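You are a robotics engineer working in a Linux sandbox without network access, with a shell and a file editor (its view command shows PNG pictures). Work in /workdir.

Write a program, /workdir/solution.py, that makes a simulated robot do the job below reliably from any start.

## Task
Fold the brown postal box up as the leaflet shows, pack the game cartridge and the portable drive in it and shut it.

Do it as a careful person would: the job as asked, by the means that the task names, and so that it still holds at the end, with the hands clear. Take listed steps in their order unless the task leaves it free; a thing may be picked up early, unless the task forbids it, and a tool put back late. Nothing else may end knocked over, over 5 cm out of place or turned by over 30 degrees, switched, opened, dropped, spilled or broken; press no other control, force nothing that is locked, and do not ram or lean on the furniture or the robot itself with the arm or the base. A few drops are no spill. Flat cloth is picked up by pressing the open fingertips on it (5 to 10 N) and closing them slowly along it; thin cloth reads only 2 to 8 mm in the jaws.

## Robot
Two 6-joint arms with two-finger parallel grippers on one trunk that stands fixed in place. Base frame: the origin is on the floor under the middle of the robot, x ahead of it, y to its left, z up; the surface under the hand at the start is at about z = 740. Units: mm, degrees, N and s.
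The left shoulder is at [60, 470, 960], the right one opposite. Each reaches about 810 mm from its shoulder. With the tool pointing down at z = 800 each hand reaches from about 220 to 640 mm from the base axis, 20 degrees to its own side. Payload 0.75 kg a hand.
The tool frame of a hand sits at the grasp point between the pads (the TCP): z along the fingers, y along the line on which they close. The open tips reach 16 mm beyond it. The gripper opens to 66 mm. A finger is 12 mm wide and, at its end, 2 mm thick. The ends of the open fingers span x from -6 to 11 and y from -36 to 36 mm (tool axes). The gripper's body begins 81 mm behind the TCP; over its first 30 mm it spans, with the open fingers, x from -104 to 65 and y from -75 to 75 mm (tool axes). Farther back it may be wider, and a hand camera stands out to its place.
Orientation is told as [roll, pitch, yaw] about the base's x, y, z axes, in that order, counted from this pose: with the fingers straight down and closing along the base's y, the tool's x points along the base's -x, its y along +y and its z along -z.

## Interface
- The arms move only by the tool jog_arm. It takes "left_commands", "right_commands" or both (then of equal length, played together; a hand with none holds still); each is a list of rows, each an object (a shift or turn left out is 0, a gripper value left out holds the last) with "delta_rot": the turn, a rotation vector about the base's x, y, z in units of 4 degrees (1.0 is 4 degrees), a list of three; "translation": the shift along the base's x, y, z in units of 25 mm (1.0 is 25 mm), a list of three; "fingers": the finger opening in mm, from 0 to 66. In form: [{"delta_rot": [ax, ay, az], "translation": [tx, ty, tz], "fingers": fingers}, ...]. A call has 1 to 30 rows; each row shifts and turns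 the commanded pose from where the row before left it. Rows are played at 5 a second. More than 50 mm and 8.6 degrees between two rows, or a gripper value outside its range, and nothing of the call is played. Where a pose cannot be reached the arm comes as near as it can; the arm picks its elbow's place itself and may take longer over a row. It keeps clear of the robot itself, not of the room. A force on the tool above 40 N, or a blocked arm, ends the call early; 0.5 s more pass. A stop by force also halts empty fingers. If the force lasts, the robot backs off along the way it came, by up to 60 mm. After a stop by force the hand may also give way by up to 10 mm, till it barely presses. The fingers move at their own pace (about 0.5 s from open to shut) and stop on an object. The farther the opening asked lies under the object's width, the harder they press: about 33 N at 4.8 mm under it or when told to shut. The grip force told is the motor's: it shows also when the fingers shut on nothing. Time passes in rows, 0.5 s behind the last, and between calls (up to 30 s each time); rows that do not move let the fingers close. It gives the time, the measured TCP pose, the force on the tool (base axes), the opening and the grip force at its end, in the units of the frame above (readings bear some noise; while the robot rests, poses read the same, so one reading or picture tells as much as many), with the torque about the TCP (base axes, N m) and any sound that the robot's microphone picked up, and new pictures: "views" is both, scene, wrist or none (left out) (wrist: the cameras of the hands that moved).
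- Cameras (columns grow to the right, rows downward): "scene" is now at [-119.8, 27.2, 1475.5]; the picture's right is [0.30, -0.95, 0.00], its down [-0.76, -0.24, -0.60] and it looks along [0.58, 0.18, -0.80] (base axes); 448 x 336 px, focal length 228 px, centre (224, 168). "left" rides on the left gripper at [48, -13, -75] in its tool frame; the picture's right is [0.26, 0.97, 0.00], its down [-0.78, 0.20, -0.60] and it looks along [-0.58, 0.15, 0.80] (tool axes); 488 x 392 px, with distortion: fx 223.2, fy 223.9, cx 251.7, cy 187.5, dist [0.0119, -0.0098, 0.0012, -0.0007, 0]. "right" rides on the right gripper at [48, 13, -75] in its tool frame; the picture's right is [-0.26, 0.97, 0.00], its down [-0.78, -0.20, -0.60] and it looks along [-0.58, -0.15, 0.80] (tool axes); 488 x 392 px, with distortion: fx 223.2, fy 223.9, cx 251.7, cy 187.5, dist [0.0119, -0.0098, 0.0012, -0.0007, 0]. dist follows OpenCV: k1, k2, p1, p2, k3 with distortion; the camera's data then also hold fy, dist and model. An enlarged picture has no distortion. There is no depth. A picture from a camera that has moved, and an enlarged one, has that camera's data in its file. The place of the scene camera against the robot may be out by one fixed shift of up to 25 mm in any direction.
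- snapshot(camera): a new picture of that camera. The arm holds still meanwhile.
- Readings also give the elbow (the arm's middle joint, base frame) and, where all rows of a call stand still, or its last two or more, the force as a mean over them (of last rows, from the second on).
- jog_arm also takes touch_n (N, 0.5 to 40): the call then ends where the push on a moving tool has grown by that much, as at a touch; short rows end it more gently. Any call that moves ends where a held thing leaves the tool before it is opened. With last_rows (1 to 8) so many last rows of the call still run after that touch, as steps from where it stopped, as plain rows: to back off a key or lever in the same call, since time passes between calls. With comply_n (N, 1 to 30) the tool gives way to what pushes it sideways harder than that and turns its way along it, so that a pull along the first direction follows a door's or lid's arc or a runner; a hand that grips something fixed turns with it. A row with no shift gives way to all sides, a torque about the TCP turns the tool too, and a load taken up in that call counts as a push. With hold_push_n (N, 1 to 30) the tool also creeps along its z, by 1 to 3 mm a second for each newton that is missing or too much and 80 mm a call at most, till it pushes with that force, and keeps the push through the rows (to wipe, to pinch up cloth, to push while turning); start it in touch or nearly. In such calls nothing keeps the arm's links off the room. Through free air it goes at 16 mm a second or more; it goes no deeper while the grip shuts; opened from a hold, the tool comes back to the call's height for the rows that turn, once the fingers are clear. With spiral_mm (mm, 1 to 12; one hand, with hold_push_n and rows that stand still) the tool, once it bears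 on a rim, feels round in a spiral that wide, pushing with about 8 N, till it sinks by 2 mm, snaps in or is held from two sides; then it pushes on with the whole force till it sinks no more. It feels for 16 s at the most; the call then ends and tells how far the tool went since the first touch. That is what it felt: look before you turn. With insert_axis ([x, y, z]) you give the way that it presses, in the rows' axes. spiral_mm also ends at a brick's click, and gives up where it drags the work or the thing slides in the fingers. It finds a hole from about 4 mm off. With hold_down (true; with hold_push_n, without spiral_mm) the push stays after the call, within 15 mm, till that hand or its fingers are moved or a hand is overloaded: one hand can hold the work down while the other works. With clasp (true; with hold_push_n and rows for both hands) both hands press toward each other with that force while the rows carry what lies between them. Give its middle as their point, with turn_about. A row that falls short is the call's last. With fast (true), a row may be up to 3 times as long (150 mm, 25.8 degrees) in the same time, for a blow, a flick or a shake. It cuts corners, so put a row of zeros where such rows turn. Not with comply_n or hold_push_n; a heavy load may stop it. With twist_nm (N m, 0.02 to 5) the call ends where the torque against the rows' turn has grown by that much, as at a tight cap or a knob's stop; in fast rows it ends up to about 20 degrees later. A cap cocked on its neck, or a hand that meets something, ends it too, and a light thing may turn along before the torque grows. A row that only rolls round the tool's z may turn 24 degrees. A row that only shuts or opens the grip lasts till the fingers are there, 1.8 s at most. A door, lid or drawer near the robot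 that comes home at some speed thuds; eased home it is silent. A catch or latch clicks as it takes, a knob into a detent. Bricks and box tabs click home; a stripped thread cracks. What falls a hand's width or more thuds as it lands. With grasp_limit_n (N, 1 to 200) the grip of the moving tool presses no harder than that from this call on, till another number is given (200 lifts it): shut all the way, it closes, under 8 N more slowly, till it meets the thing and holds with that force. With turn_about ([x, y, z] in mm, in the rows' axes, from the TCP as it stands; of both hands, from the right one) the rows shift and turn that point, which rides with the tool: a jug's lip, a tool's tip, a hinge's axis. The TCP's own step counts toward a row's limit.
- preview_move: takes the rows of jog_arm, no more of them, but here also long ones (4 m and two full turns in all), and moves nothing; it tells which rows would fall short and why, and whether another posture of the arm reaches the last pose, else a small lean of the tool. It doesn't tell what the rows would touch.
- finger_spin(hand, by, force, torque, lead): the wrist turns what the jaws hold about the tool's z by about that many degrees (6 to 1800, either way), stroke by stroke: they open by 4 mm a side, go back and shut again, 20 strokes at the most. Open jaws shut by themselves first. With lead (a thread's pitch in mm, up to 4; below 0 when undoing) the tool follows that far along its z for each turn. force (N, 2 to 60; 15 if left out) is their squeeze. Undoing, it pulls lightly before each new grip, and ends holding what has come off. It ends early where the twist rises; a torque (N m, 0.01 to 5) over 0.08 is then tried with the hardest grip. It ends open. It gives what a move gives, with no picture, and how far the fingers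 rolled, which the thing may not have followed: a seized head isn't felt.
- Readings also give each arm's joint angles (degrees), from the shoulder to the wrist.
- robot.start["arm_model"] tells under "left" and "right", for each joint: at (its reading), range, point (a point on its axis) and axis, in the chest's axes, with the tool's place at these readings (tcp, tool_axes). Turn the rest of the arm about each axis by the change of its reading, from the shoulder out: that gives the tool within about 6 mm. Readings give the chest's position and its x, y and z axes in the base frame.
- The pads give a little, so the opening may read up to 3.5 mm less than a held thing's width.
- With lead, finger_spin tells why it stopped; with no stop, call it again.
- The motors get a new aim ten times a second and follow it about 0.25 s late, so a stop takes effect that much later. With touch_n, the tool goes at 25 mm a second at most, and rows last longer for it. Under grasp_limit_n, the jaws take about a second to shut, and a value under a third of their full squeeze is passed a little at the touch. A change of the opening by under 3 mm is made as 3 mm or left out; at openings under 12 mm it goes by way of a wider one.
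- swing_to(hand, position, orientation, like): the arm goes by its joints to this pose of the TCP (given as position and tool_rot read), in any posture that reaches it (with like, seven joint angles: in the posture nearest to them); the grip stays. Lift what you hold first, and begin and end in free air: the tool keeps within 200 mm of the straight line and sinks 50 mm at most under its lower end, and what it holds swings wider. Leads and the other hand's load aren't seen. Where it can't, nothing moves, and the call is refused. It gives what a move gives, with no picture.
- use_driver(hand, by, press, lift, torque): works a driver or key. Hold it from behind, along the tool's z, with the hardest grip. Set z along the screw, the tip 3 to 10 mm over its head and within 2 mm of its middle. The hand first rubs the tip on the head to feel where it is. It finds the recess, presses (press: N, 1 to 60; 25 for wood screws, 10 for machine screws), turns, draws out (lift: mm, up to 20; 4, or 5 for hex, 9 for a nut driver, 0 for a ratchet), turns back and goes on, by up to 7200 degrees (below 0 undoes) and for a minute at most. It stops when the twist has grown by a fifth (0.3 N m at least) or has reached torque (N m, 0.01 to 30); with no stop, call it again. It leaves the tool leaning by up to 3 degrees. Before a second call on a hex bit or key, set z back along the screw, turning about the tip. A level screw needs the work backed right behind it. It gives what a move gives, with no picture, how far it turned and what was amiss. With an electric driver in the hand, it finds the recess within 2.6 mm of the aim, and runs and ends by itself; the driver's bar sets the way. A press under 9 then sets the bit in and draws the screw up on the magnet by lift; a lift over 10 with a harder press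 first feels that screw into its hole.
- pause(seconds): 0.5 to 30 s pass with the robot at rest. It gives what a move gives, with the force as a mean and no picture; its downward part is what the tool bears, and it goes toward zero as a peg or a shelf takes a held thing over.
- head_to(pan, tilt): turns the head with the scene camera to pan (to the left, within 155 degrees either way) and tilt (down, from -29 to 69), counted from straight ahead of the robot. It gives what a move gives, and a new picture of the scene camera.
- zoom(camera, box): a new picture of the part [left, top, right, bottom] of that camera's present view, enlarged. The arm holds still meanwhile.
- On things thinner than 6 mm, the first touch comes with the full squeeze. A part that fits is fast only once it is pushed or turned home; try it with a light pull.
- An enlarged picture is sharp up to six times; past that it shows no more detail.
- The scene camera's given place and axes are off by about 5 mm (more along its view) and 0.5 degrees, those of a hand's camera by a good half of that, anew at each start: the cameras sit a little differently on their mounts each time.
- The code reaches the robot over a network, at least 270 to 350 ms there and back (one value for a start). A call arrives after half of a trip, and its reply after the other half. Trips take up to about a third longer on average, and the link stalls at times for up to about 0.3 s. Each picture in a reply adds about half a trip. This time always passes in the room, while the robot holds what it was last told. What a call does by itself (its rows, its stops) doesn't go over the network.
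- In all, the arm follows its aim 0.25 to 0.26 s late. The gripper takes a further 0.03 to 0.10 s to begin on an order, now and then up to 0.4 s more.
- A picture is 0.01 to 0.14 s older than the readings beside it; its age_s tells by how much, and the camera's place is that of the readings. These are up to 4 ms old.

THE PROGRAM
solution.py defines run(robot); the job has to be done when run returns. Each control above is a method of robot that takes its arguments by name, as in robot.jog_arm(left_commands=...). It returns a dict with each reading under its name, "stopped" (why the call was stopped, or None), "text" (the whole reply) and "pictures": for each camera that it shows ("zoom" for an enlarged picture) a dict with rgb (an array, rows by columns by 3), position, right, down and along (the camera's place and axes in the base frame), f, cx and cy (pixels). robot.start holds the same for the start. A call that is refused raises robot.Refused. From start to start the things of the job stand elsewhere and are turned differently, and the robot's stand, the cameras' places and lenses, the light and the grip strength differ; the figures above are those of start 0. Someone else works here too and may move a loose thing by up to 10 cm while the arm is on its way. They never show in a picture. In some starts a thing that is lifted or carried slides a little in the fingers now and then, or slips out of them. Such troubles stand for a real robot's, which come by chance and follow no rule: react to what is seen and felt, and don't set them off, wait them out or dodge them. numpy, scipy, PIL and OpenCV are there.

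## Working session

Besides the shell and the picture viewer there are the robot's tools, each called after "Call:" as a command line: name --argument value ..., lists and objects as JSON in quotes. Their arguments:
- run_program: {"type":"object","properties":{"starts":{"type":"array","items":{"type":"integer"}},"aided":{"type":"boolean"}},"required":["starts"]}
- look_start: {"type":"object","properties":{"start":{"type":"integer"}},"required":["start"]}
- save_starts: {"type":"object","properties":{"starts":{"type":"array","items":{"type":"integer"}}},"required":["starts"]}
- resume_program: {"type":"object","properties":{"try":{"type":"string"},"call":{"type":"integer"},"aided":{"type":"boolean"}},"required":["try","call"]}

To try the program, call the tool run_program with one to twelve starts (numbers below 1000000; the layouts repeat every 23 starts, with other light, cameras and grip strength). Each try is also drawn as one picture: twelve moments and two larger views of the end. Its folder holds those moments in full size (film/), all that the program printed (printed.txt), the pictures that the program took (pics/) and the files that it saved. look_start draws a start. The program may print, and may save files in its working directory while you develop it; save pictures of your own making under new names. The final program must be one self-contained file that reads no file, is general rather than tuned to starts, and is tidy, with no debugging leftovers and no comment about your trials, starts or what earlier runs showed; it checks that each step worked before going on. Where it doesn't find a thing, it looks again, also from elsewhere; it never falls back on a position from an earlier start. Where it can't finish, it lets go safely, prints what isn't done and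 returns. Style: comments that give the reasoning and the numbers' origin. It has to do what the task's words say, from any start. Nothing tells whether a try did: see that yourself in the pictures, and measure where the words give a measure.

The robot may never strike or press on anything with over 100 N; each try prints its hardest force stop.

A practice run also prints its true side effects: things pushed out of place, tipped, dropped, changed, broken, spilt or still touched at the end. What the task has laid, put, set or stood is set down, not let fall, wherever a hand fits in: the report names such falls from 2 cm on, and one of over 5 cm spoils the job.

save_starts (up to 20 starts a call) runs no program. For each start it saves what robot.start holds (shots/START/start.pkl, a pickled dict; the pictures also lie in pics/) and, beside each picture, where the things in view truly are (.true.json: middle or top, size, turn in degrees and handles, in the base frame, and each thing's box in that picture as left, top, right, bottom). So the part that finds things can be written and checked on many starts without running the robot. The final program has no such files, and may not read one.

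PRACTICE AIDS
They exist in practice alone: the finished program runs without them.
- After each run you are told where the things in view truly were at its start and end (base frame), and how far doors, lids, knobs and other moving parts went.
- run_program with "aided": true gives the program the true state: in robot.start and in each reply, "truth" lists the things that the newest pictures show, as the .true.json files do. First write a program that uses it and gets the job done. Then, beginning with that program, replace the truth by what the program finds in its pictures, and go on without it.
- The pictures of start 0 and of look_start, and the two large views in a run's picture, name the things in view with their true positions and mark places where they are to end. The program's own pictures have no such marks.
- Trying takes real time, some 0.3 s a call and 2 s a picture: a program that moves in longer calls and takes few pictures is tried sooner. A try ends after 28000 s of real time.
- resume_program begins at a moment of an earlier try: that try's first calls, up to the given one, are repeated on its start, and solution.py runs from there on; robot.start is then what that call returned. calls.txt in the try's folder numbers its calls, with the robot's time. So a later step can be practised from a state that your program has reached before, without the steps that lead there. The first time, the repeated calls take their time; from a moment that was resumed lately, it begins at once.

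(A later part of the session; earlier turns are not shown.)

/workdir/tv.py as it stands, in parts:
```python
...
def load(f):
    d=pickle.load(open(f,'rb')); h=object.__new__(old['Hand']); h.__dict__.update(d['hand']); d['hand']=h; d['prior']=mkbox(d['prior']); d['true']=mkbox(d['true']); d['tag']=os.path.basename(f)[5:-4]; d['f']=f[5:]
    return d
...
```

```bash
cd /workdir; grep -h "RES\|HALT\|END" runs/067_start*/log.txt | cut -c1-170 | head -90; cat runs/067_start6/calls.txt | head -20
```

```text
[9] RES first side- [(-1, 178), (-65, 2)]
[19] RES halted stopped in row 10 (left hand): the force on the tool passed its limit at 40 N (the readings are from after the stop); the commanded pose is now the measur
[70] RES side+ S 14 tilt 0 HELD 45 55.0>45.1/11.2 rest 20.5
[204] RES latch 2 0 (411,379,742,0,t0) top=89.2 inner=89.9 front=89.4 
[235] RES wing- S 14 tilt 0 HELD 45 47.7>38.4/11.5 rest 19.3
[266] RES wing+ S 14 tilt 0 HELD 45 47.4>39.0/10.5 rest 19.4
[311] RES flap S 14 tilt 0 HELD 45 43.5>36.8/12.8 rest 21.1
[399] RES variant 86
[413] RES lid (407,246,741,-4,t0) flap=98.3 top=88.1 inner=91.0 front=89.4 lid=49.4 wing-=92.3 side-=89.2 side+=89.2 back ear-=88.9 back ear+=89.0 back=50.0 
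[416] END (407,246,741,-4,t0) flap=98.3 top=88.1 inner=91.0 front=89.4 lid=49.4 wing-=92.3 side-=89.2 side+=89.2 back ear-=88.9 back ear+=89.0 back=50.0 
[9] RES first side- [(12, 96), (12, 60)]
[22] RES side- S 14 tilt 0 HELD 45 52.3>45.1/12.0 rest 20.4
[60] RES side+ S 14 tilt 0 LOST 45 53.4>0.0/1.2 rest 0.1
[69] RES side+ S 17 tilt 0 LOST 45 53.3>0.0/16.7 rest 0.2
[79] RES side+ S 12 tilt 0 HELD 45 53.8>45.3/10.4 rest 21.0
[138] HALT left hand out of reach, approached as far as the arm can: row 16 (row 16: joint 6 at its end (1 is at the shoulder); short by 5.0 mm and 4.0 degrees)
[9] RES first side- [(-3, 123), (-9, 39)]
[22] RES side- S 14 tilt -22 HELD 45 57.9>44.7/14.4 rest 21.4
[70] RES side+ S 14 tilt 0 HELD 45 54.0>43.5/13.5 rest 20.8
[215] RES latch 2 0 (409,379,742,0,t0) top=86.8 inner=92.3 front=89.4 
[246] RES wing- S 14 tilt 0 HELD 45 46.8>36.9/14.2 rest 18.9
[277] RES wing+ S 14 tilt 0 HELD 45 43.8>37.2/13.5 rest 19.8
[312] RES flap S 14 tilt 0 HELD 45 41.1>35.4/11.3 rest 20.4
[331] HALT stopped in row 24 (left hand): the force on the tool passed its limit at 40 N (the readings are from after the stop); the commanded pose is now the measured on
[9] RES first side- [(12, 82), (12, 75)]
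[22] RES side- S 14 tilt 0 HELD 45 55.6>47.6/10.8 rest 19.4
[53] RES side+ S 14 tilt 0 HELD 45 51.2>45.0/11.9 rest 19.3
[189] RES latch 2 0 (412,379,742,0,t0) top=85.4 inner=93.7 front=89.4 
[220] RES wing- S 14 tilt 0 HELD 45 47.8>39.8/10.2 rest 18.1
[251] RES wing+ S 14 tilt 0 HELD 45 40.3>37.4/11.6 rest 19.0
[296] RES flap S 14 tilt 0 HELD 45 35.6>34.6/12.4 rest 20.2
[366] HALT stopped in row 3 (left hand): the arm was blocked; the commanded pose is now the measured one
[9] RES first side+ [(12, 97), (11, 59)]
[22] RES side+ S 14 tilt 0 HELD 45 57.0>44.7/11.3 rest 20.6
[61] RES side- S 14 tilt 0 HELD 45 49.3>40.3/11.1 rest 20.1
[191] RES latch 2 0 (412,380,742,0,t0) top=83.6 inner=95.5 front=89.4 
[223] RES wing- S 14 tilt 0 HELD 45 45.8>38.7/10.1 rest 18.5
[254] RES wing+ S 14 tilt 0 HELD 45 45.5>37.2/12.2 rest 19.5
[299] RES flap S 14 tilt 0 HELD 45 42.0>36.7/12.1 rest 20.9
[326] HALT left hand out of reach, approached as far as the arm can: row 1 (row 1: the arm can't take that pose from this posture; short by 9.0 mm and 0.0 degrees)
[9] RES first side- [(12, 83), (12, 71)]
[22] RES side- S 14 tilt 0 HELD 45 49.1>44.1/13.3 rest 20.4
[53] RES side+ S 14 tilt 0 LOST 45 49.4>10.7/0.0 rest 1.9
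[62] RES side+ S 17 tilt 0 LOST 45 53.5>0.0/25.9 rest 2.0
[72] RES side+ S 12 tilt 0 HELD 45 50.2>44.7/10.1 rest 20.7
[149] HALT out of reach
[9] RES first side- [(12, 121), (-7, 41)]
[22] RES side- S 14 tilt 0 HELD 45 53.9>45.5/11.9 rest 21.3
[62] RES side+ S 14 tilt 0 HELD 45 49.3>43.5/12.5 rest 20.9
[207] RES latch 2 0 (411,380,742,0,t0) top=89.4 inner=89.8 front=89.4 
[238] RES wing- S 14 tilt 0 HELD 45 41.5>37.4/12.1 rest 18.4
[269] RES wing+ S 14 tilt 0 HELD 45 44.9>38.0/9.6 rest 18.8
[312] RES flap S 14 tilt 0 HELD 45 42.0>35.7/11.8 rest 20.7
[381] HALT stopped in row 17 (left hand): the arm was blocked (forearm on something outside); the commanded pose is now the measured one
[9] RES first side- [(-2, 158), (-45, 14)]
[19] RES halted stopped in row 2 (left hand): the force on the tool passed its limit at 43 N (the readings are from after the stop); the commanded pose is now the measure
[28] RES halted stopped in row 1 (left hand): the force on the tool passed its limit at 43 N (the readings are from after the stop); the commanded pose is now the measure
[37] RES halted stopped in row 2 (left hand): the force on the tool passed its limit at 41 N (the readings are from after the stop); the commanded pose is now the measure
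[46] RES halted stopped in row 1 (left hand): the force on the tool passed its limit at 42 N (the readings are from after the stop); the commanded pose is now the measure
[54] RES halted stopped in row 5 (left hand): the force on the tool passed its limit at 46 N (the readings are from after the stop); the commanded pose is now the measure
[62] RES halted stopped in row 5 (left hand): the force on the tool passed its limit at 40 N (the readings are from after the stop); the commanded pose is now the measure
[70] RES halted stopped in row 5 (left hand): the force on the tool passed its limit at 46 N (the readings are from after the stop); the commanded pose is now the measure
[73] HALT not raised
[9] RES first side- [(12, 83), (-9, 65)]
[22] RES side- S 14 tilt 0 HELD 45 55.3>45.1/12.3 rest 20.4
[61] RES side+ S 14 tilt 0 HELD 45 47.7>44.7/11.9 rest 21.2
[195] RES latch 2 0 (407,380,742,0,t0) top=88.5 inner=90.7 front=89.4 
[227] RES wing- S 14 tilt 0 HELD 45 47.9>39.3/11.3 rest 19.9
[259] RES wing+ S 14 tilt 0 HELD 45 47.5>38.5/10.2 rest 19.0
[304] RES flap S 14 tilt 0 HELD 45 43.3>36.7/12.4 rest 21.0
[344] HALT left hand out of reach, approached as far as the arm can: row 1 (row 1: the arm would meet the robot's body; short by 11.0 mm and 1.0 degrees)
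[9] RES first side- [(12, 130), (-13, 35)]
[22] RES side- S 14 tilt 0 HELD 45 51.8>45.0/13.4 rest 20.7
[61] RES side+ S 14 tilt 0 HELD 45 52.9>44.3/14.3 rest 21.3
[194] RES latch 2 0 (411,379,742,0,t0) top=89.7 inner=89.5 front=89.4 
[226] RES wing- S 14 tilt 0 HELD 45 45.4>38.2/11.5 rest 19.1
[257] RES wing+ S 14 tilt 0 HELD 45 44.5>37.1/15.4 rest 19.1
[300] RES flap S 14 tilt 0 HELD 45 43.6>36.5/12.2 rest 20.5
[367] RES variant 89
[381] RES lid (412,228,741,-4,t0) flap=-4.6 lid=61.3 top=88.9 wing-=92.3 wing+=90.0 front=89.4 side-=89.4 side+=89.5 back=81.4 back ear-=89.0 
[384] END (412,228,741,-4,t0) flap=3.0 lid=59.8 top=88.9 wing-=92.1 wing+=90.0 front=89.4 side-=89.3 side+=89.5 
1 2.5 s jog_arm
2 4.8 s jog_arm
3 5.2 s snapshot
4 9.0 s jog_arm
5 9.3 s snapshot
6 15.4 s jog_arm
7 15.8 s snapshot
8 18.6 s jog_arm
9 19.0 s snapshot
10 20.5 s jog_arm
11 23.3 s jog_arm
12 24.4 s swing_to
13 26.1 s jog_arm
14 26.4 s snapshot
15 27.9 s jog_arm
16 29.2 s jog_arm
17 31.0 s jog_arm
18 33.2 s jog_arm
19 36.0 s jog_arm
20 39.9 s pause
```

```bash
cd /workdir; for s in 14 17 2 19; do echo == $s; tail -7 runs/067_start$s/log.txt | cut -c1-260; done; diff dev/fold_067.py dev/fold.py | head -120 | cut -c1-200 | grep -n "^[<>] def"
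```

```text
== 14
[322] see folded 23 0.96 [421.5 244.6] -3.2 | T (421,245,742,-3,t0) flap=91.4 wing+=90.1 wing-=91.9 back ear+=88.2 side+=89.0 side-=89.8 inner=92.3 top=86.8 front=89.4 front ear-=89.6 
[322] CHECKPOINT flaps 322
[322] back 29.08 1
[327] see back 115 0.62 [420.8 244.8] -3.2 | T (421,245,742,-3,t0) top=86.8 inner=92.3 front=89.4 front ear-=89.6 side+=89.0 side-=89.8 back ear+=88.2 back ear-=56.3 wing+=90.1 wing-=91.9 
[330]   held 8.40
[330] TEXT stops so far: 1, the hardest at 40 N ['stopped', 'text', 'time', "left joints allow a turn about the tool's z of", 'head pan, tilt', 'stops so far', 'stopped in row 24 (left hand)', 'truth', 'pictures']
[331] HALT stopped in row 24 (left hand): the force on the tool passed its limit at 40 N (the readings are from after the stop); the commanded pose is now the measured one
== 17
[357] carried 49.10
[362] see packed 130 0.85 [414.6 249.4] -3.0 | T (414,248,741,-3,t0) top=84.5 side+=89.1 back ear+=91.2 inner=94.6 front ear+=89.6 front=89.4 back=36.6 side-=88.8 wing-=92.8 flap=94.3 
[362] CHECKPOINT packed 362
[362] lid 15.08 -1
[363] TEXT the left forearm leant on something, up to 8 N ['stopped', 'text', 'time', "left joints allow a turn about the tool's z of", 'the left forearm leant on something, up to 8 N', 'head pan, tilt', 'truth', 'pictures']
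[365] TEXT stops so far: 1 ['stopped', 'text', 'time', "left joints allow a turn about the tool's z of", 'the left forearm leant on something, up to 17 N', 'head pan, tilt', 'stops so far', 'stopped in row 3 (left hand)', 'truth', 'pictures']
[366] HALT stopped in row 3 (left hand): the arm was blocked; the commanded pose is now the measured one
== 2
[379] see packed 149 0.61 [420.6 245.6] -1.9 | T (420,244,741,-2,t0) top=87.3 side+=89.2 back ear+=85.6 inner=91.8 front ear+=89.6 front=89.4 front ear-=89.6 side-=89.1 lid=18.6 wing-=90.7 flap=95.3 
[379] CHECKPOINT packed 379
[379] lid 10.03 -1
[380] TEXT the left forearm leant on something, up to 37 N ['stopped', 'text', 'time', "left joints allow a turn about the tool's z of", 'the left forearm leant on something, up to 37 N', 'head pan, tilt', 'hardest press of base, trunk or arm so far', 'stops s
[380] TEXT hardest press of base, trunk or arm so far: 34 N ['stopped', 'text', 'time', "left joints allow a turn about the tool's z of", 'the left forearm leant on something, up to 37 N', 'head pan, tilt', 'hardest press of base, trunk or arm so far', 'stops 
[380] TEXT stops so far: 1 ['stopped', 'text', 'time', "left joints allow a turn about the tool's z of", 'the left forearm leant on something, up to 37 N', 'head pan, tilt', 'hardest press of base, trunk or arm so far', 'stops so far', 'stopped in row 17 (left
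[381] HALT stopped in row 17 (left hand): the arm was blocked (forearm on something outside); the commanded pose is now the measured one
== 19
[117] see ear 173 0.85 [418.8 315.7] -28.7 | T (418,317,742,-29,t0) front ear-=-4.4 side-=85.2 back ear-=-4.2 front ear+=-13.3 side+=88.5 back ear+=-13.6 
[125] see eared 151 0.94 [418.4 324.3] -23.9 | T (418,325,742,-24,t0) front ear-=86.3 side-=82.0 back ear-=-4.2 front ear+=-13.3 side+=88.4 back ear+=-13.5 
[129] see ear 110 0.90 [417.5 324.8] -23.9 | T (418,325,742,-24,t0) back ear-=-4.2 side-=82.0 front ear-=86.3 back ear+=-13.5 side+=88.4 
[137] see eared 273 0.87 [415.3 320.7] -27.1 | T (415,321,741,-27,t0) back ear-=88.5 side-=78.8 front ear-=86.1 back ear+=-13.5 side+=88.4 
[141] see ear 164 0.89 [415.6 321.3] -27.4 | T (415,321,741,-27,t0) back ear+=-13.5 side+=88.4 back ear-=88.5 front ear+=-13.3 side-=78.8 front ear-=86.1 
[149] see eared 133 0.71 [536.3 232.2] 64.2 | T (535,232,742,64,t0) back ear+=14.4 side+=88.9 back ear-=88.5 front ear+=-13.3 side-=78.8 front ear-=85.9 
[149] HALT out of reach
6:< def raise_back(rig,box,over=85):
8:> def raise_back(rig,box,over=95):
10:< def lid_grip(box,flip,depth=16,ahead=17):
13:< def crease_lid(rig,box,over=55):
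15:> def vee(box,flip,a=28,b=28,lean=None,opening=None,press=0,on='lid'):
22:> def between(knots,n):
24:> def go(rig,way,tag,under=0,**k):
28:> def lid_at(box,total,flap):
30:> def shut_lid(rig,box,over=112,ajar=150):
45:< def lid_pose(box,flip,ahead=0,above=0,press=None):
50:< def shut_lid(rig,box,entry=86,force=10):
```

```bash
cd /workdir; sed -n '/RES latch/,/RES wing-/p' runs/067_start6/log.txt | cut -c1-220; echo; sed -n '/\] tip /,/RES latch/p' runs/067_start6/log.txt | cut -c1-220; python3 - <<'E'
import json
T=json.load(open('shots/6/pics/000_scene.true.json')) if False else None
E
ls shots/6 shots/6/pics; cat shots/6/pics/*scene.true.json | head -c 2500
```

```text
[194] RES latch 2 0 (411,379,742,0,t0) top=89.7 inner=89.5 front=89.4 
[194] CHECKPOINT rolled 194
[194] drag side- 1 1 15
[199] see wall 158 0.78 [409.  378.6] -0.2 | T (411,379,742,0,t0) side-=89.2 back ear-=87.0 front ear-=89.6 top=89.7 inner=89.5 front=89.4 back ear+=89.9 side+=89.7 
[205] see dragged 161 0.79 [395.8 322.9] -40.0 | T (397,323,742,-40,t0) side-=89.4 back ear-=87.0 front ear-=89.6 top=89.7 inner=89.5 front=89.4 back ear+=89.9 side+=89.7 
[205] drag side- 1 1 15
[207] see wall 112 0.91 [396.4 322.8] -40.0 | T (397,323,742,-40,t0) side-=89.4 back ear-=87.0 front ear-=89.6 top=89.7 inner=89.5 front=89.4 back ear+=89.9 side+=89.7 
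[213] see dragged 151 0.78 [360.5 344. ] -100.2 | T (361,343,742,-100,t0) side-=89.5 back ear-=87.0 front ear-=89.6 top=89.7 inner=89.5 front=89.4 back ear+=89.9 side+=89.6 
[218] see above 65 1.00 [361.5 343. ] -99.8 | T (361,343,742,-100,t0) back ear-=87.0 side-=89.5 back ear+=89.9 side+=89.6 top=89.7 front=89.4 
[221]    down A -5.4,2.4 B 45.6,-0.8 ln -3.6 F -2,19 g 51.1 0.0 
[222]    close A -0.5,1.8 B 44.8,-0.8 ln -3.3 F 4,16 g 45.4 5.2 
[223]    lift A -5.9,3.6 B 24.5,26.2 ln 36.4 F 13,31 g 38.2 11.5 
[226] see prised 64 0.98 [366.1 314.7] -92.1 | T (366,313,742,-93,t0) wing-=19.4 back ear-=87.0 side-=89.5 back ear+=89.9 top=89.7 side+=89.6 front=89.4 
[226] RES wing- S 14 tilt 0 HELD 45 45.4>38.2/11.5 rest 19.1

[139] tip 10.06 back ear+ -1
[143] see ear 188 0.74 [411. 302.] -27.0 | T (411,302,741,-27,t0) back ear+=86.0 side+=84.8 front ear+=90.8 back ear-=87.0 side-=83.2 front ear-=88.4 
[146]   held 2.00
[147]   tipped 22.00 2.20 [ 2.3 -1.1 -4.7] (406,295,768,-27,t19) back ear+=89.9 side+=90.2 front ear+=90.3 back ear-=87.0 front=12.1 side-=83.2 front ear-=88.3 top=3.8 
[148]   tipped 44.00 2.30 [-6.3  7.8  3.5] (401,283,791,-27,t39) back ear+=90.6 side+=90.1 front ear+=89.9 front=28.8 side-=83.1 front ear-=87.9 top=5.9 inner=4.5 
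[149]   tipped 88.00 2.20 [-6.3  9.4  6.1] (380,245,807,-27,t85) back ear+=90.6 side+=90.3 front ear+=89.4 front=83.2 side-=83.1 front ear-=88.4 
[153] see tipped 167 0.80 [411.5 301.5] -26.9 | T (411,302,742,-27,t0) back ear+=90.0 side+=89.9 front ear+=89.4 front=45.5 side-=83.1 front ear-=87.4 
[153] bend 28.46 1
[158] see rim 348 0.50 [411.2 302. ] -27.2 | T (411,302,742,-27,t0) front=45.5 front ear+=89.4 front ear-=87.4 side+=89.9 side-=83.1 back ear+=90.0 back ear-=87.0 
[161]   held 2.20
[162]   bent 2.20 [ 7.8 -5.6 -3.4] (415,309,743,-28,t1) top=7.3 front=81.2 front ear+=89.4 front ear-=88.1 side+=89.8 side-=83.1 back ear+=90.0 back ear-=87.0 
[163]   bent 2.20 [-8.5  2.1  3.9] (412,303,743,-28,t1) inner=3.3 top=16.5 front=90.5 front ear+=90.1 front ear-=91.2 side+=89.8 side-=83.1 back ear+=90.0 back ear-=87.0 
[164]   bent 2.30 [-8.5  1.5  4.1] (413,302,743,-28,t1) inner=3.7 top=37.3 front=90.5 front ear+=90.1 front ear-=93.3 side+=89.8 side-=83.1 back ear+=90.0 back ear-=87.0 
[168] see bent 312 0.52 [409.6 337. ] -0.1 | T (410,337,742,0,t0) top=17.4 front=51.3 front ear+=90.1 front ear-=88.6 side+=89.7 side-=83.1 back ear+=90.0 back ear-=87.0 
[172] see pushed 78 0.21 [410.  372.7] -1.0 | T (410,373,741,-1,t0) top=18.1 front=52.1 front ear-=88.3 front ear+=90.1 side+=89.6 side-=83.1 back ear+=90.0 back ear-=87.0 
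[174] see pushed 141 0.60 [410.1 379.7] -0.1 | T (410,380,742,0,t0) inner=4.5 top=26.8 front=71.1 side+=89.6 side-=83.1 back ear+=90.0 back ear-=87.0 
[175]    lean A -36.5,77.5 B 7.1,75.7 ln -2.3 F 5,6 g 43.7 0.1 (415,380,745,1,t3) inner=10.9 top=47.1 front=91.0 side+=89.3 side-=83.1 
[176]    level A -38.5,47.6 B 5.8,47.9 ln 0.4 F 1,7 g 44.3 0.1 (411,379,741,0,t0) top=84.6 inner=11.2 front=90.1 side+=89.2 side-=88.6 
[177]    roll A -33.4,30.2 B 1.9,30.4 ln 0.2 F -1,9 g 35.3 0.2 (410,379,741,0,t0) top=98.5 inner=26.5 front=90.5 side+=90.0 side-=90.6 
[178]    down A -30.7,6.8 B 2.6,9.7 ln 5.0 F 3,8 g 33.5 2.9 (410,379,741,0,t0) inner=51.5 front=90.5 top=97.7 side+=90.1 side-=90.6 
[179]    in A -7.5,7.3 B 1.1,8.1 ln 5.0 F -4,8 g 8.6 30.4 (411,380,741,0,t0) inner=103.8 front=90.4 top=76.6 side+=89.9 side-=88.7 
[181] TEXT heard: click, click ['stopped', 'text', 'time', "left joints allow a turn about the tool's z of", 'head pan, tilt', 'heard', 'truth', 'pictures']
[182]    seat 9 2 A -7.5,14.4 B 1.3,14.5 ln 0.2 F -2,21 g 8.8 12.6 (411,379,742,0,t0) inner=100.0 front=89.7 top=80.4 side+=89.7 side-=88.8 
[184] see rolled 129 0.69 [411. 379.] -0.0 | T (411,379,742,0,t0) top=80.3 inner=98.8 front=89.5 side+=89.7 side-=88.8 back ear+=89.9 back ear-=87.0 
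[188] see press 206 0.68 [411.9 380. ] 0.1 | T (411,379,742,0,t0) top=80.3 inner=98.8 front=89.5 side-=88.8 side+=89.7 back ear-=87.0 
[191]    press 10 [-5.6 51.1] [ 2.   0.6 12.5] (411,379,742,0,t0) top=80.4 inner=98.6 front=89.5 side+=89.7 side-=88.8 
[192]    press 20 [-6.2 49.9] [ 2.   0.3 17.9] (411,379,742,0,t0) top=89.3 inner=89.9 front=89.5 side+=89.7 side-=89.1 
[194] see pressed 211 0.74 [411.6 380. ] 0.1 | T (411,379,742,0,t0) top=89.7 inner=89.5 front=89.4 side+=89.7 side-=89.2 back ear+=89.9 back ear-=87.0 
[194] RES latch 2 0 (411,379,742,0,t0) top=89.7 inner=89.5 front=89.4 
shots/6:
pics
start.pkl

shots/6/pics:
000_left.json
000_left.png
000_left.true.json
000_right.json
000_right.png
000_right.true.json
000_scene.json
000_scene.png
000_scene.true.json
{"time_s": 0.0, "things": [{"name": "brown postal box", "centre": [483.0, 377.0, 741.0], "size": [173.0, 128.0, 3.0], "yaw": -54.0, "tilt": 0, "foot_top_z": [740.0, 743.0], "box": [192, 103, 236, 129]}, {"name": "game cartridge", "centre": [324.0, -25.0, 748.0], "size": [86.0, 54.0, 16.0], "yaw": 44.0, "tilt": 0, "foot_top_z": [740.0, 756.0], "box": [281, 165, 305, 191]}, {"name": "brown postal box inside", "top": [485.0, 378.0, 743.0], "size": [146.0, 91.0], "yaw": -54.0}, {"name": "portable drive", "centre": [462.0, 58.0, 748.0], "size": [80.0, 50.0, 16.0], "yaw": -158.0, "tilt": 0, "foot_top_z": [740.0, 756.0], "box": [275, 134, 290, 152]}, {"name": "left lock ring", "centre": [439.0, -820.0, 774.0], "size": [31.0, 31.0, 8.0], "yaw": -90.0, "tilt": 0, "foot_top_z": [770.0, 778.0]}, {"name": "new stick module", "centre": [439.0, -820.0, 775.0], "size": [24.0, 24.0, 35.0], "yaw": -89.0, "tilt": 0, "foot_top_z": [758.0, 793.0]}, {"name": "gamepad faceplate", "centre": [445.0, -840.0, 776.0], "size": [128.0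, 56.0, 11.0], "yaw": -90.0, "tilt": 0, "foot_top_z": [770.0, 781.0]}, {"name": "modular gamepad shell", "centre": [428.0, -840.0, 761.0], "size": [160.0, 103.0, 41.0], "yaw": -90.0, "tilt": 0, "foot_top_z": [740.0, 781.0]}, {"name": "network plug", "centre": [434.0, -291.0, 746.0], "size": [15.0, 13.0, 51.0], "yaw": -90.0, "tilt": 90, "foot_top_z": [740.0, 753.0], "box": [370, 175, 377, 187]}, {"name": "brown postal box left front ear", "centre": [346.0, 414.0, 741.0], "handles": [[333.0, 393.0, 741.0]], "moves": "turns", "axis": [-0.58, 0.81, 0.0], "pivot": [369.0, 432.0, 741.0], "now": -0.0, "shut_open": [90.0, 0.0], "box": [185, 128, 196, 141]}, {"name": "right lock ring", "centre": [439.0, -860.0, 774.0], "size": [31.0, 31.0, 8.0], "yaw": -90.0, "tilt": 0, "foot_top_z": [770.0, 778.0]}, {"name": "brown postal box left side", "centre": [419.0, 466.0, 741.0], "moves": "turns", "axis": [0.81, 0.58, 0.0], "pivot": [433.0, 447.0, 741.0], "now": -0.0, "shut_open": [90.0, 0.0], "box": [182, 108, 195, 130]}, {"name": "right stick module", "centre": [439.0, -860.0, 775.0], "size": [24.0, 24.0, 35.0], "yaw": -91.0, "tilt": 0, "foot_top_z": [758.0, 793.0]}, {"name": "brown postal box front wall", "centre": [412.0, 325.0, 741.0], "moves": "turns", "axis": [-0.58, 0.81, 0.0], "pivot": [431.0, 339.0, 741.0], "now": -0.0, "shut_open": [90.0, 0.0], "box": [196, 123, 239, 138]}, {"name": "brown postal box left back ear", "centre": [490.0, 518.0, 741.0], "handles": [[
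```

```bash
cd /workdir; cat ev.py; python3 - <<'E'
import pickle,numpy as np
for s in range(23):
    d=pickle.load(open(f'shots/{s}/start.pkl','rb'))
    print(s,d['left_position'],d['right_position'],d['chest position'],d['head pan, tilt'])
E
ls runs/07[5-7]_start6/pics | grep zoom | head -3
```

```text
exec(open('tv.py').read())
from multiprocessing import Pool
def spec(d,prior):
    t=d['tag']; free=dict(d['free']); about=(0,0,0)
    if t=='ear': return prior,dict(shift=2,turn=.7,angles={n:7 for n in free})
    if t in('above','again','wall','ear','rim','press','back','lid','behind'): return prior,dict(shift=2,turn=.7,angles={n:2 for n in free})
    if t=='prised':
        n=list(free)[0]; return prior,dict(shift=12,turn=6,angles={n:3 if prior[n]>10 else 6})
    if t=='folded':
        n=list(free)[0]; a={n:7}
        if n.startswith('side') and prior[n]>80:
            e={'front ear'+n[-1]:-12,'back ear'+n[-1]:-12}; prior=prior.folded(e); a.update({k:9 for k in e})
        elif n.startswith('side'): prior=prior.folded({n:42})
        return prior,dict(shift=9,turn=2,angles=a)
    if t=='eared':
        n=list(free)[0]; sx=1 if n[-1]=='+' else -1; sy=-1 if n[0]=='f' else 1
        return prior,dict(shift=3,turn=20,angles={n:22,'side'+n[-1]:3},about=(sx*86.5,sy*60.7,0))
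    if t=='dragged': return prior,dict(shift=5,turn=1.5,angles={n:2 for n in free})
    if t=='tipped': return prior.folded(front=42),dict(shift=10,turn=5,angles={'front':6,'side-':3,'side+':3,**{n:5 for n in NAMES if 'ear' in n}})
    if t=='pushed': return prior,dict(shift=20,turn=1,angles={'front':12,'top':5,'inner':2})
    if t=='backed': return prior.folded(back=42,lid=3),dict(shift=4,turn=1,angles={'back':8,'lid':6,'back ear-':3,'back ear+':3})
    if t=='rolled': return prior,dict(shift=3,turn=1,angles={'front':4,'top':6,'inner':6,'side-':4,'side+':4})
    if t=='shut': return prior,dict(shift=15,turn=2,angles={'back':15,'lid':15})
    return prior,dict(shift=4,turn=1,angles=free)
def one(run):
    out=[]; last=None
    for f in [f for f in FILES if run+'/' in f and re.search(sys.argv[1],f)]:
        d=load(f); v0=mkview(d); ref,x0,_=refine(v0,d['true'],d['true'].p,np.r_[2,2,.7,np.zeros(15),CAMERA_SPREAD],np.zeros(24),(9,6,4,3)); a0=agreement(v0,ref)
        prior=d['prior'].folded()
        if last is not None:
            lt,lm,err,eyaw=last; same=abs(prior.q-lt.q)<0.01; prior.q=np.where(same,lm.q,prior.q); prior.p=prior.p+err; prior.R=rotv([0,0,eyaw])@prior.R
        prior,k=spec(d,prior); v=mkview(d); t0=time.time(); b,x,sd=locate(v,prior,**k); t=time.time()-t0; a=agreement(v,b)
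        # error of the box point under the hand, in the hand's own frame
        tip=v0.anchor*[1,1,0]+[0,0,745]; loc=ref.R.T@(tip-ref.p); e=(b.p+b.R@loc-v.anchor)-(tip-v0.anchor); e=ref.R.T@e; ey=wrap(b.yaw-ref.yaw); dq=b.q-ref.q
        bad=norm(e[:2])>4 or abs(ey)>2.5 or any(abs(dq[INDEX[n]])>7 for n in d['free'] if n not in('top','inner'))
        out.append(dict(f=d['f'],tag=d['tag'],e=e,ey=ey,dq=dq,a=a,a0=a0,t=t,sd=sd,bad=bad,free=d['free'],im=draw(v,b,1,'%s %.2f'%(d['f'],a)) if bad or a<.7 else None))
        last=None and (d['true'],b,b.p-ref.p,ey) if not bad and a>.4 else None
    return out
if __name__=='__main__':
    runs=sorted({f.split('/')[1] for f in FILES})
    with Pool(2) as P: R=sum(P.map(one,runs,1),[])
    by=collections.defaultdict(list)
    for r in R:
        if r['a0']>.4: by[r['tag']].append(r)
    for t,rs in by.items():
        g=[r for r in rs if not r['bad']]; e=np.array([norm(r['e'][:2]) for r in g] or [0])
        print('%-8s n=%2d bad=%d e med %.1f max %.1f yaw max %.1f  free max %.1f anyq %.0f agree min %.2f med %.2f t %.1f'%(t,len(rs),len(rs)-len(g),np.median(e),e.max(),max([abs(r['ey']) for r in g] or [0]),max([abs(r['dq'][INDEX[n]]) for r in g for n in r['free']] or [0]),max([abs(r['dq']).max() for r in g] or [0]),min([r['a'] for r in g] or [0]),np.median([r['a'] for r in g] or [0]),np.mean([r['t'] for r in rs])))
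    B=[r for r in R if r['bad'] and r['a0']>.4]
    for r in B: print(r['f'],r['e'],'%.1f'%r['ey'],{n:round(q) for n,q in zip(NAMES,r['dq']) if abs(q)>4},'a %.2f/%.2f'%(r['a'],r['a0']),'%.1f'%r['sd'])
    print('hanging',[round(float(r['a']),2) for r in R if r['a0']<=.4])
    B+=[r for r in R if r['a0']>.3 and r['a']<.7 and not r['bad']]
    if B: tile([r['im'] for r in B[:20]],5,'/tmp/m.png')
0 [407.2, 333.3, 1057.1] [397.2, -599.8, 980.0] [-0.2, -0.2, 960.0] [17.4, 52.9]
1 [309.1, 333.4, 1036.2] [348.3, -44.1, 970.6] [-0.0, -0.1, 960.1] [36.4, 44.8]
2 [415.3, 407.1, 1025.5] [350.8, -12.5, 973.3] [-0.0, 0.1, 960.1] [14.7, 63.0]
3 [342.7, 396.6, 1032.7] [409.5, -558.0, 938.2] [0.1, 0.0, 960.1] [34.2, 58.6]
4 [339.7, 297.7, 1032.5] [394.7, -604.1, 930.6] [-0.0, -0.0, 960.0] [0.7, 58.8]
5 [360.9, 451.5, 1015.3] [351.2, 1.7, 973.1] [-0.0, -0.0, 960.0] [23.9, 61.1]
6 [365.2, 448.0, 1074.2] [407.1, -565.6, 933.8] [-0.1, 0.1, 960.1] [25.8, 59.2]
7 [378.7, 411.9, 1063.5] [351.2, -3.7, 966.6] [0.1, -0.0, 960.2] [6.3, 54.4]
8 [332.3, 473.5, 1020.3] [282.7, 42.2, 940.6] [-0.1, 0.0, 960.0] [19.3, 65.3]
9 [389.8, 426.0, 970.3] [286.9, 12.3, 1034.9] [0.0, 0.2, 960.1] [17.7, 48.7]
10 [333.2, 471.3, 983.3] [408.8, -561.4, 932.4] [0.1, -0.0, 959.9] [6.7, 54.0]
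11 [375.8, 462.7, 1022.0] [350.8, -21.3, 993.5] [-0.1, 0.1, 960.0] [35.9, 63.4]
12 [351.5, 400.0, 997.0] [405.1, -573.4, 931.4] [-0.0, -0.0, 960.0] [5.2, 63.0]
13 [357.3, 365.8, 1033.3] [286.5, 8.8, 986.5] [0.1, -0.0, 960.0] [-0.7, 58.5]
14 [293.9, 337.2, 1032.7] [349.0, -35.5, 963.2] [-0.2, 0.1, 960.0] [2.9, 54.3]
15 [403.0, 383.5, 1074.4] [400.8, -594.7, 1048.6] [-0.1, -0.1, 959.9] [24.8, 57.0]
16 [335.4, 454.3, 992.4] [402.7, -581.0, 932.8] [0.1, 0.1, 960.1] [21.6, 54.8]
17 [389.7, 367.8, 1036.6] [397.5, -598.1, 961.3] [-0.1, 0.1, 959.9] [31.1, 50.9]
18 [265.5, 421.3, 988.6] [409.0, -558.1, 932.5] [-0.1, 0.0, 959.8] [20.2, 45.0]
19 [423.2, 428.5, 1073.9] [404.7, -575.0, 934.6] [-0.1, -0.2, 960.0] [17.4, 62.0]
20 [368.1, 410.8, 1007.1] [285.1, 25.6, 942.0] [-0.1, 0.2, 960.0] [23.7, 51.8]
21 [362.8, 418.7, 1056.8] [399.3, -591.1, 930.5] [0.0, 0.0, 960.1] [10.2, 62.4]
22 [345.1, 370.6, 973.0] [402.3, -584.3, 972.1] [0.0, -0.2, 959.9] [36.9, 50.5]
```

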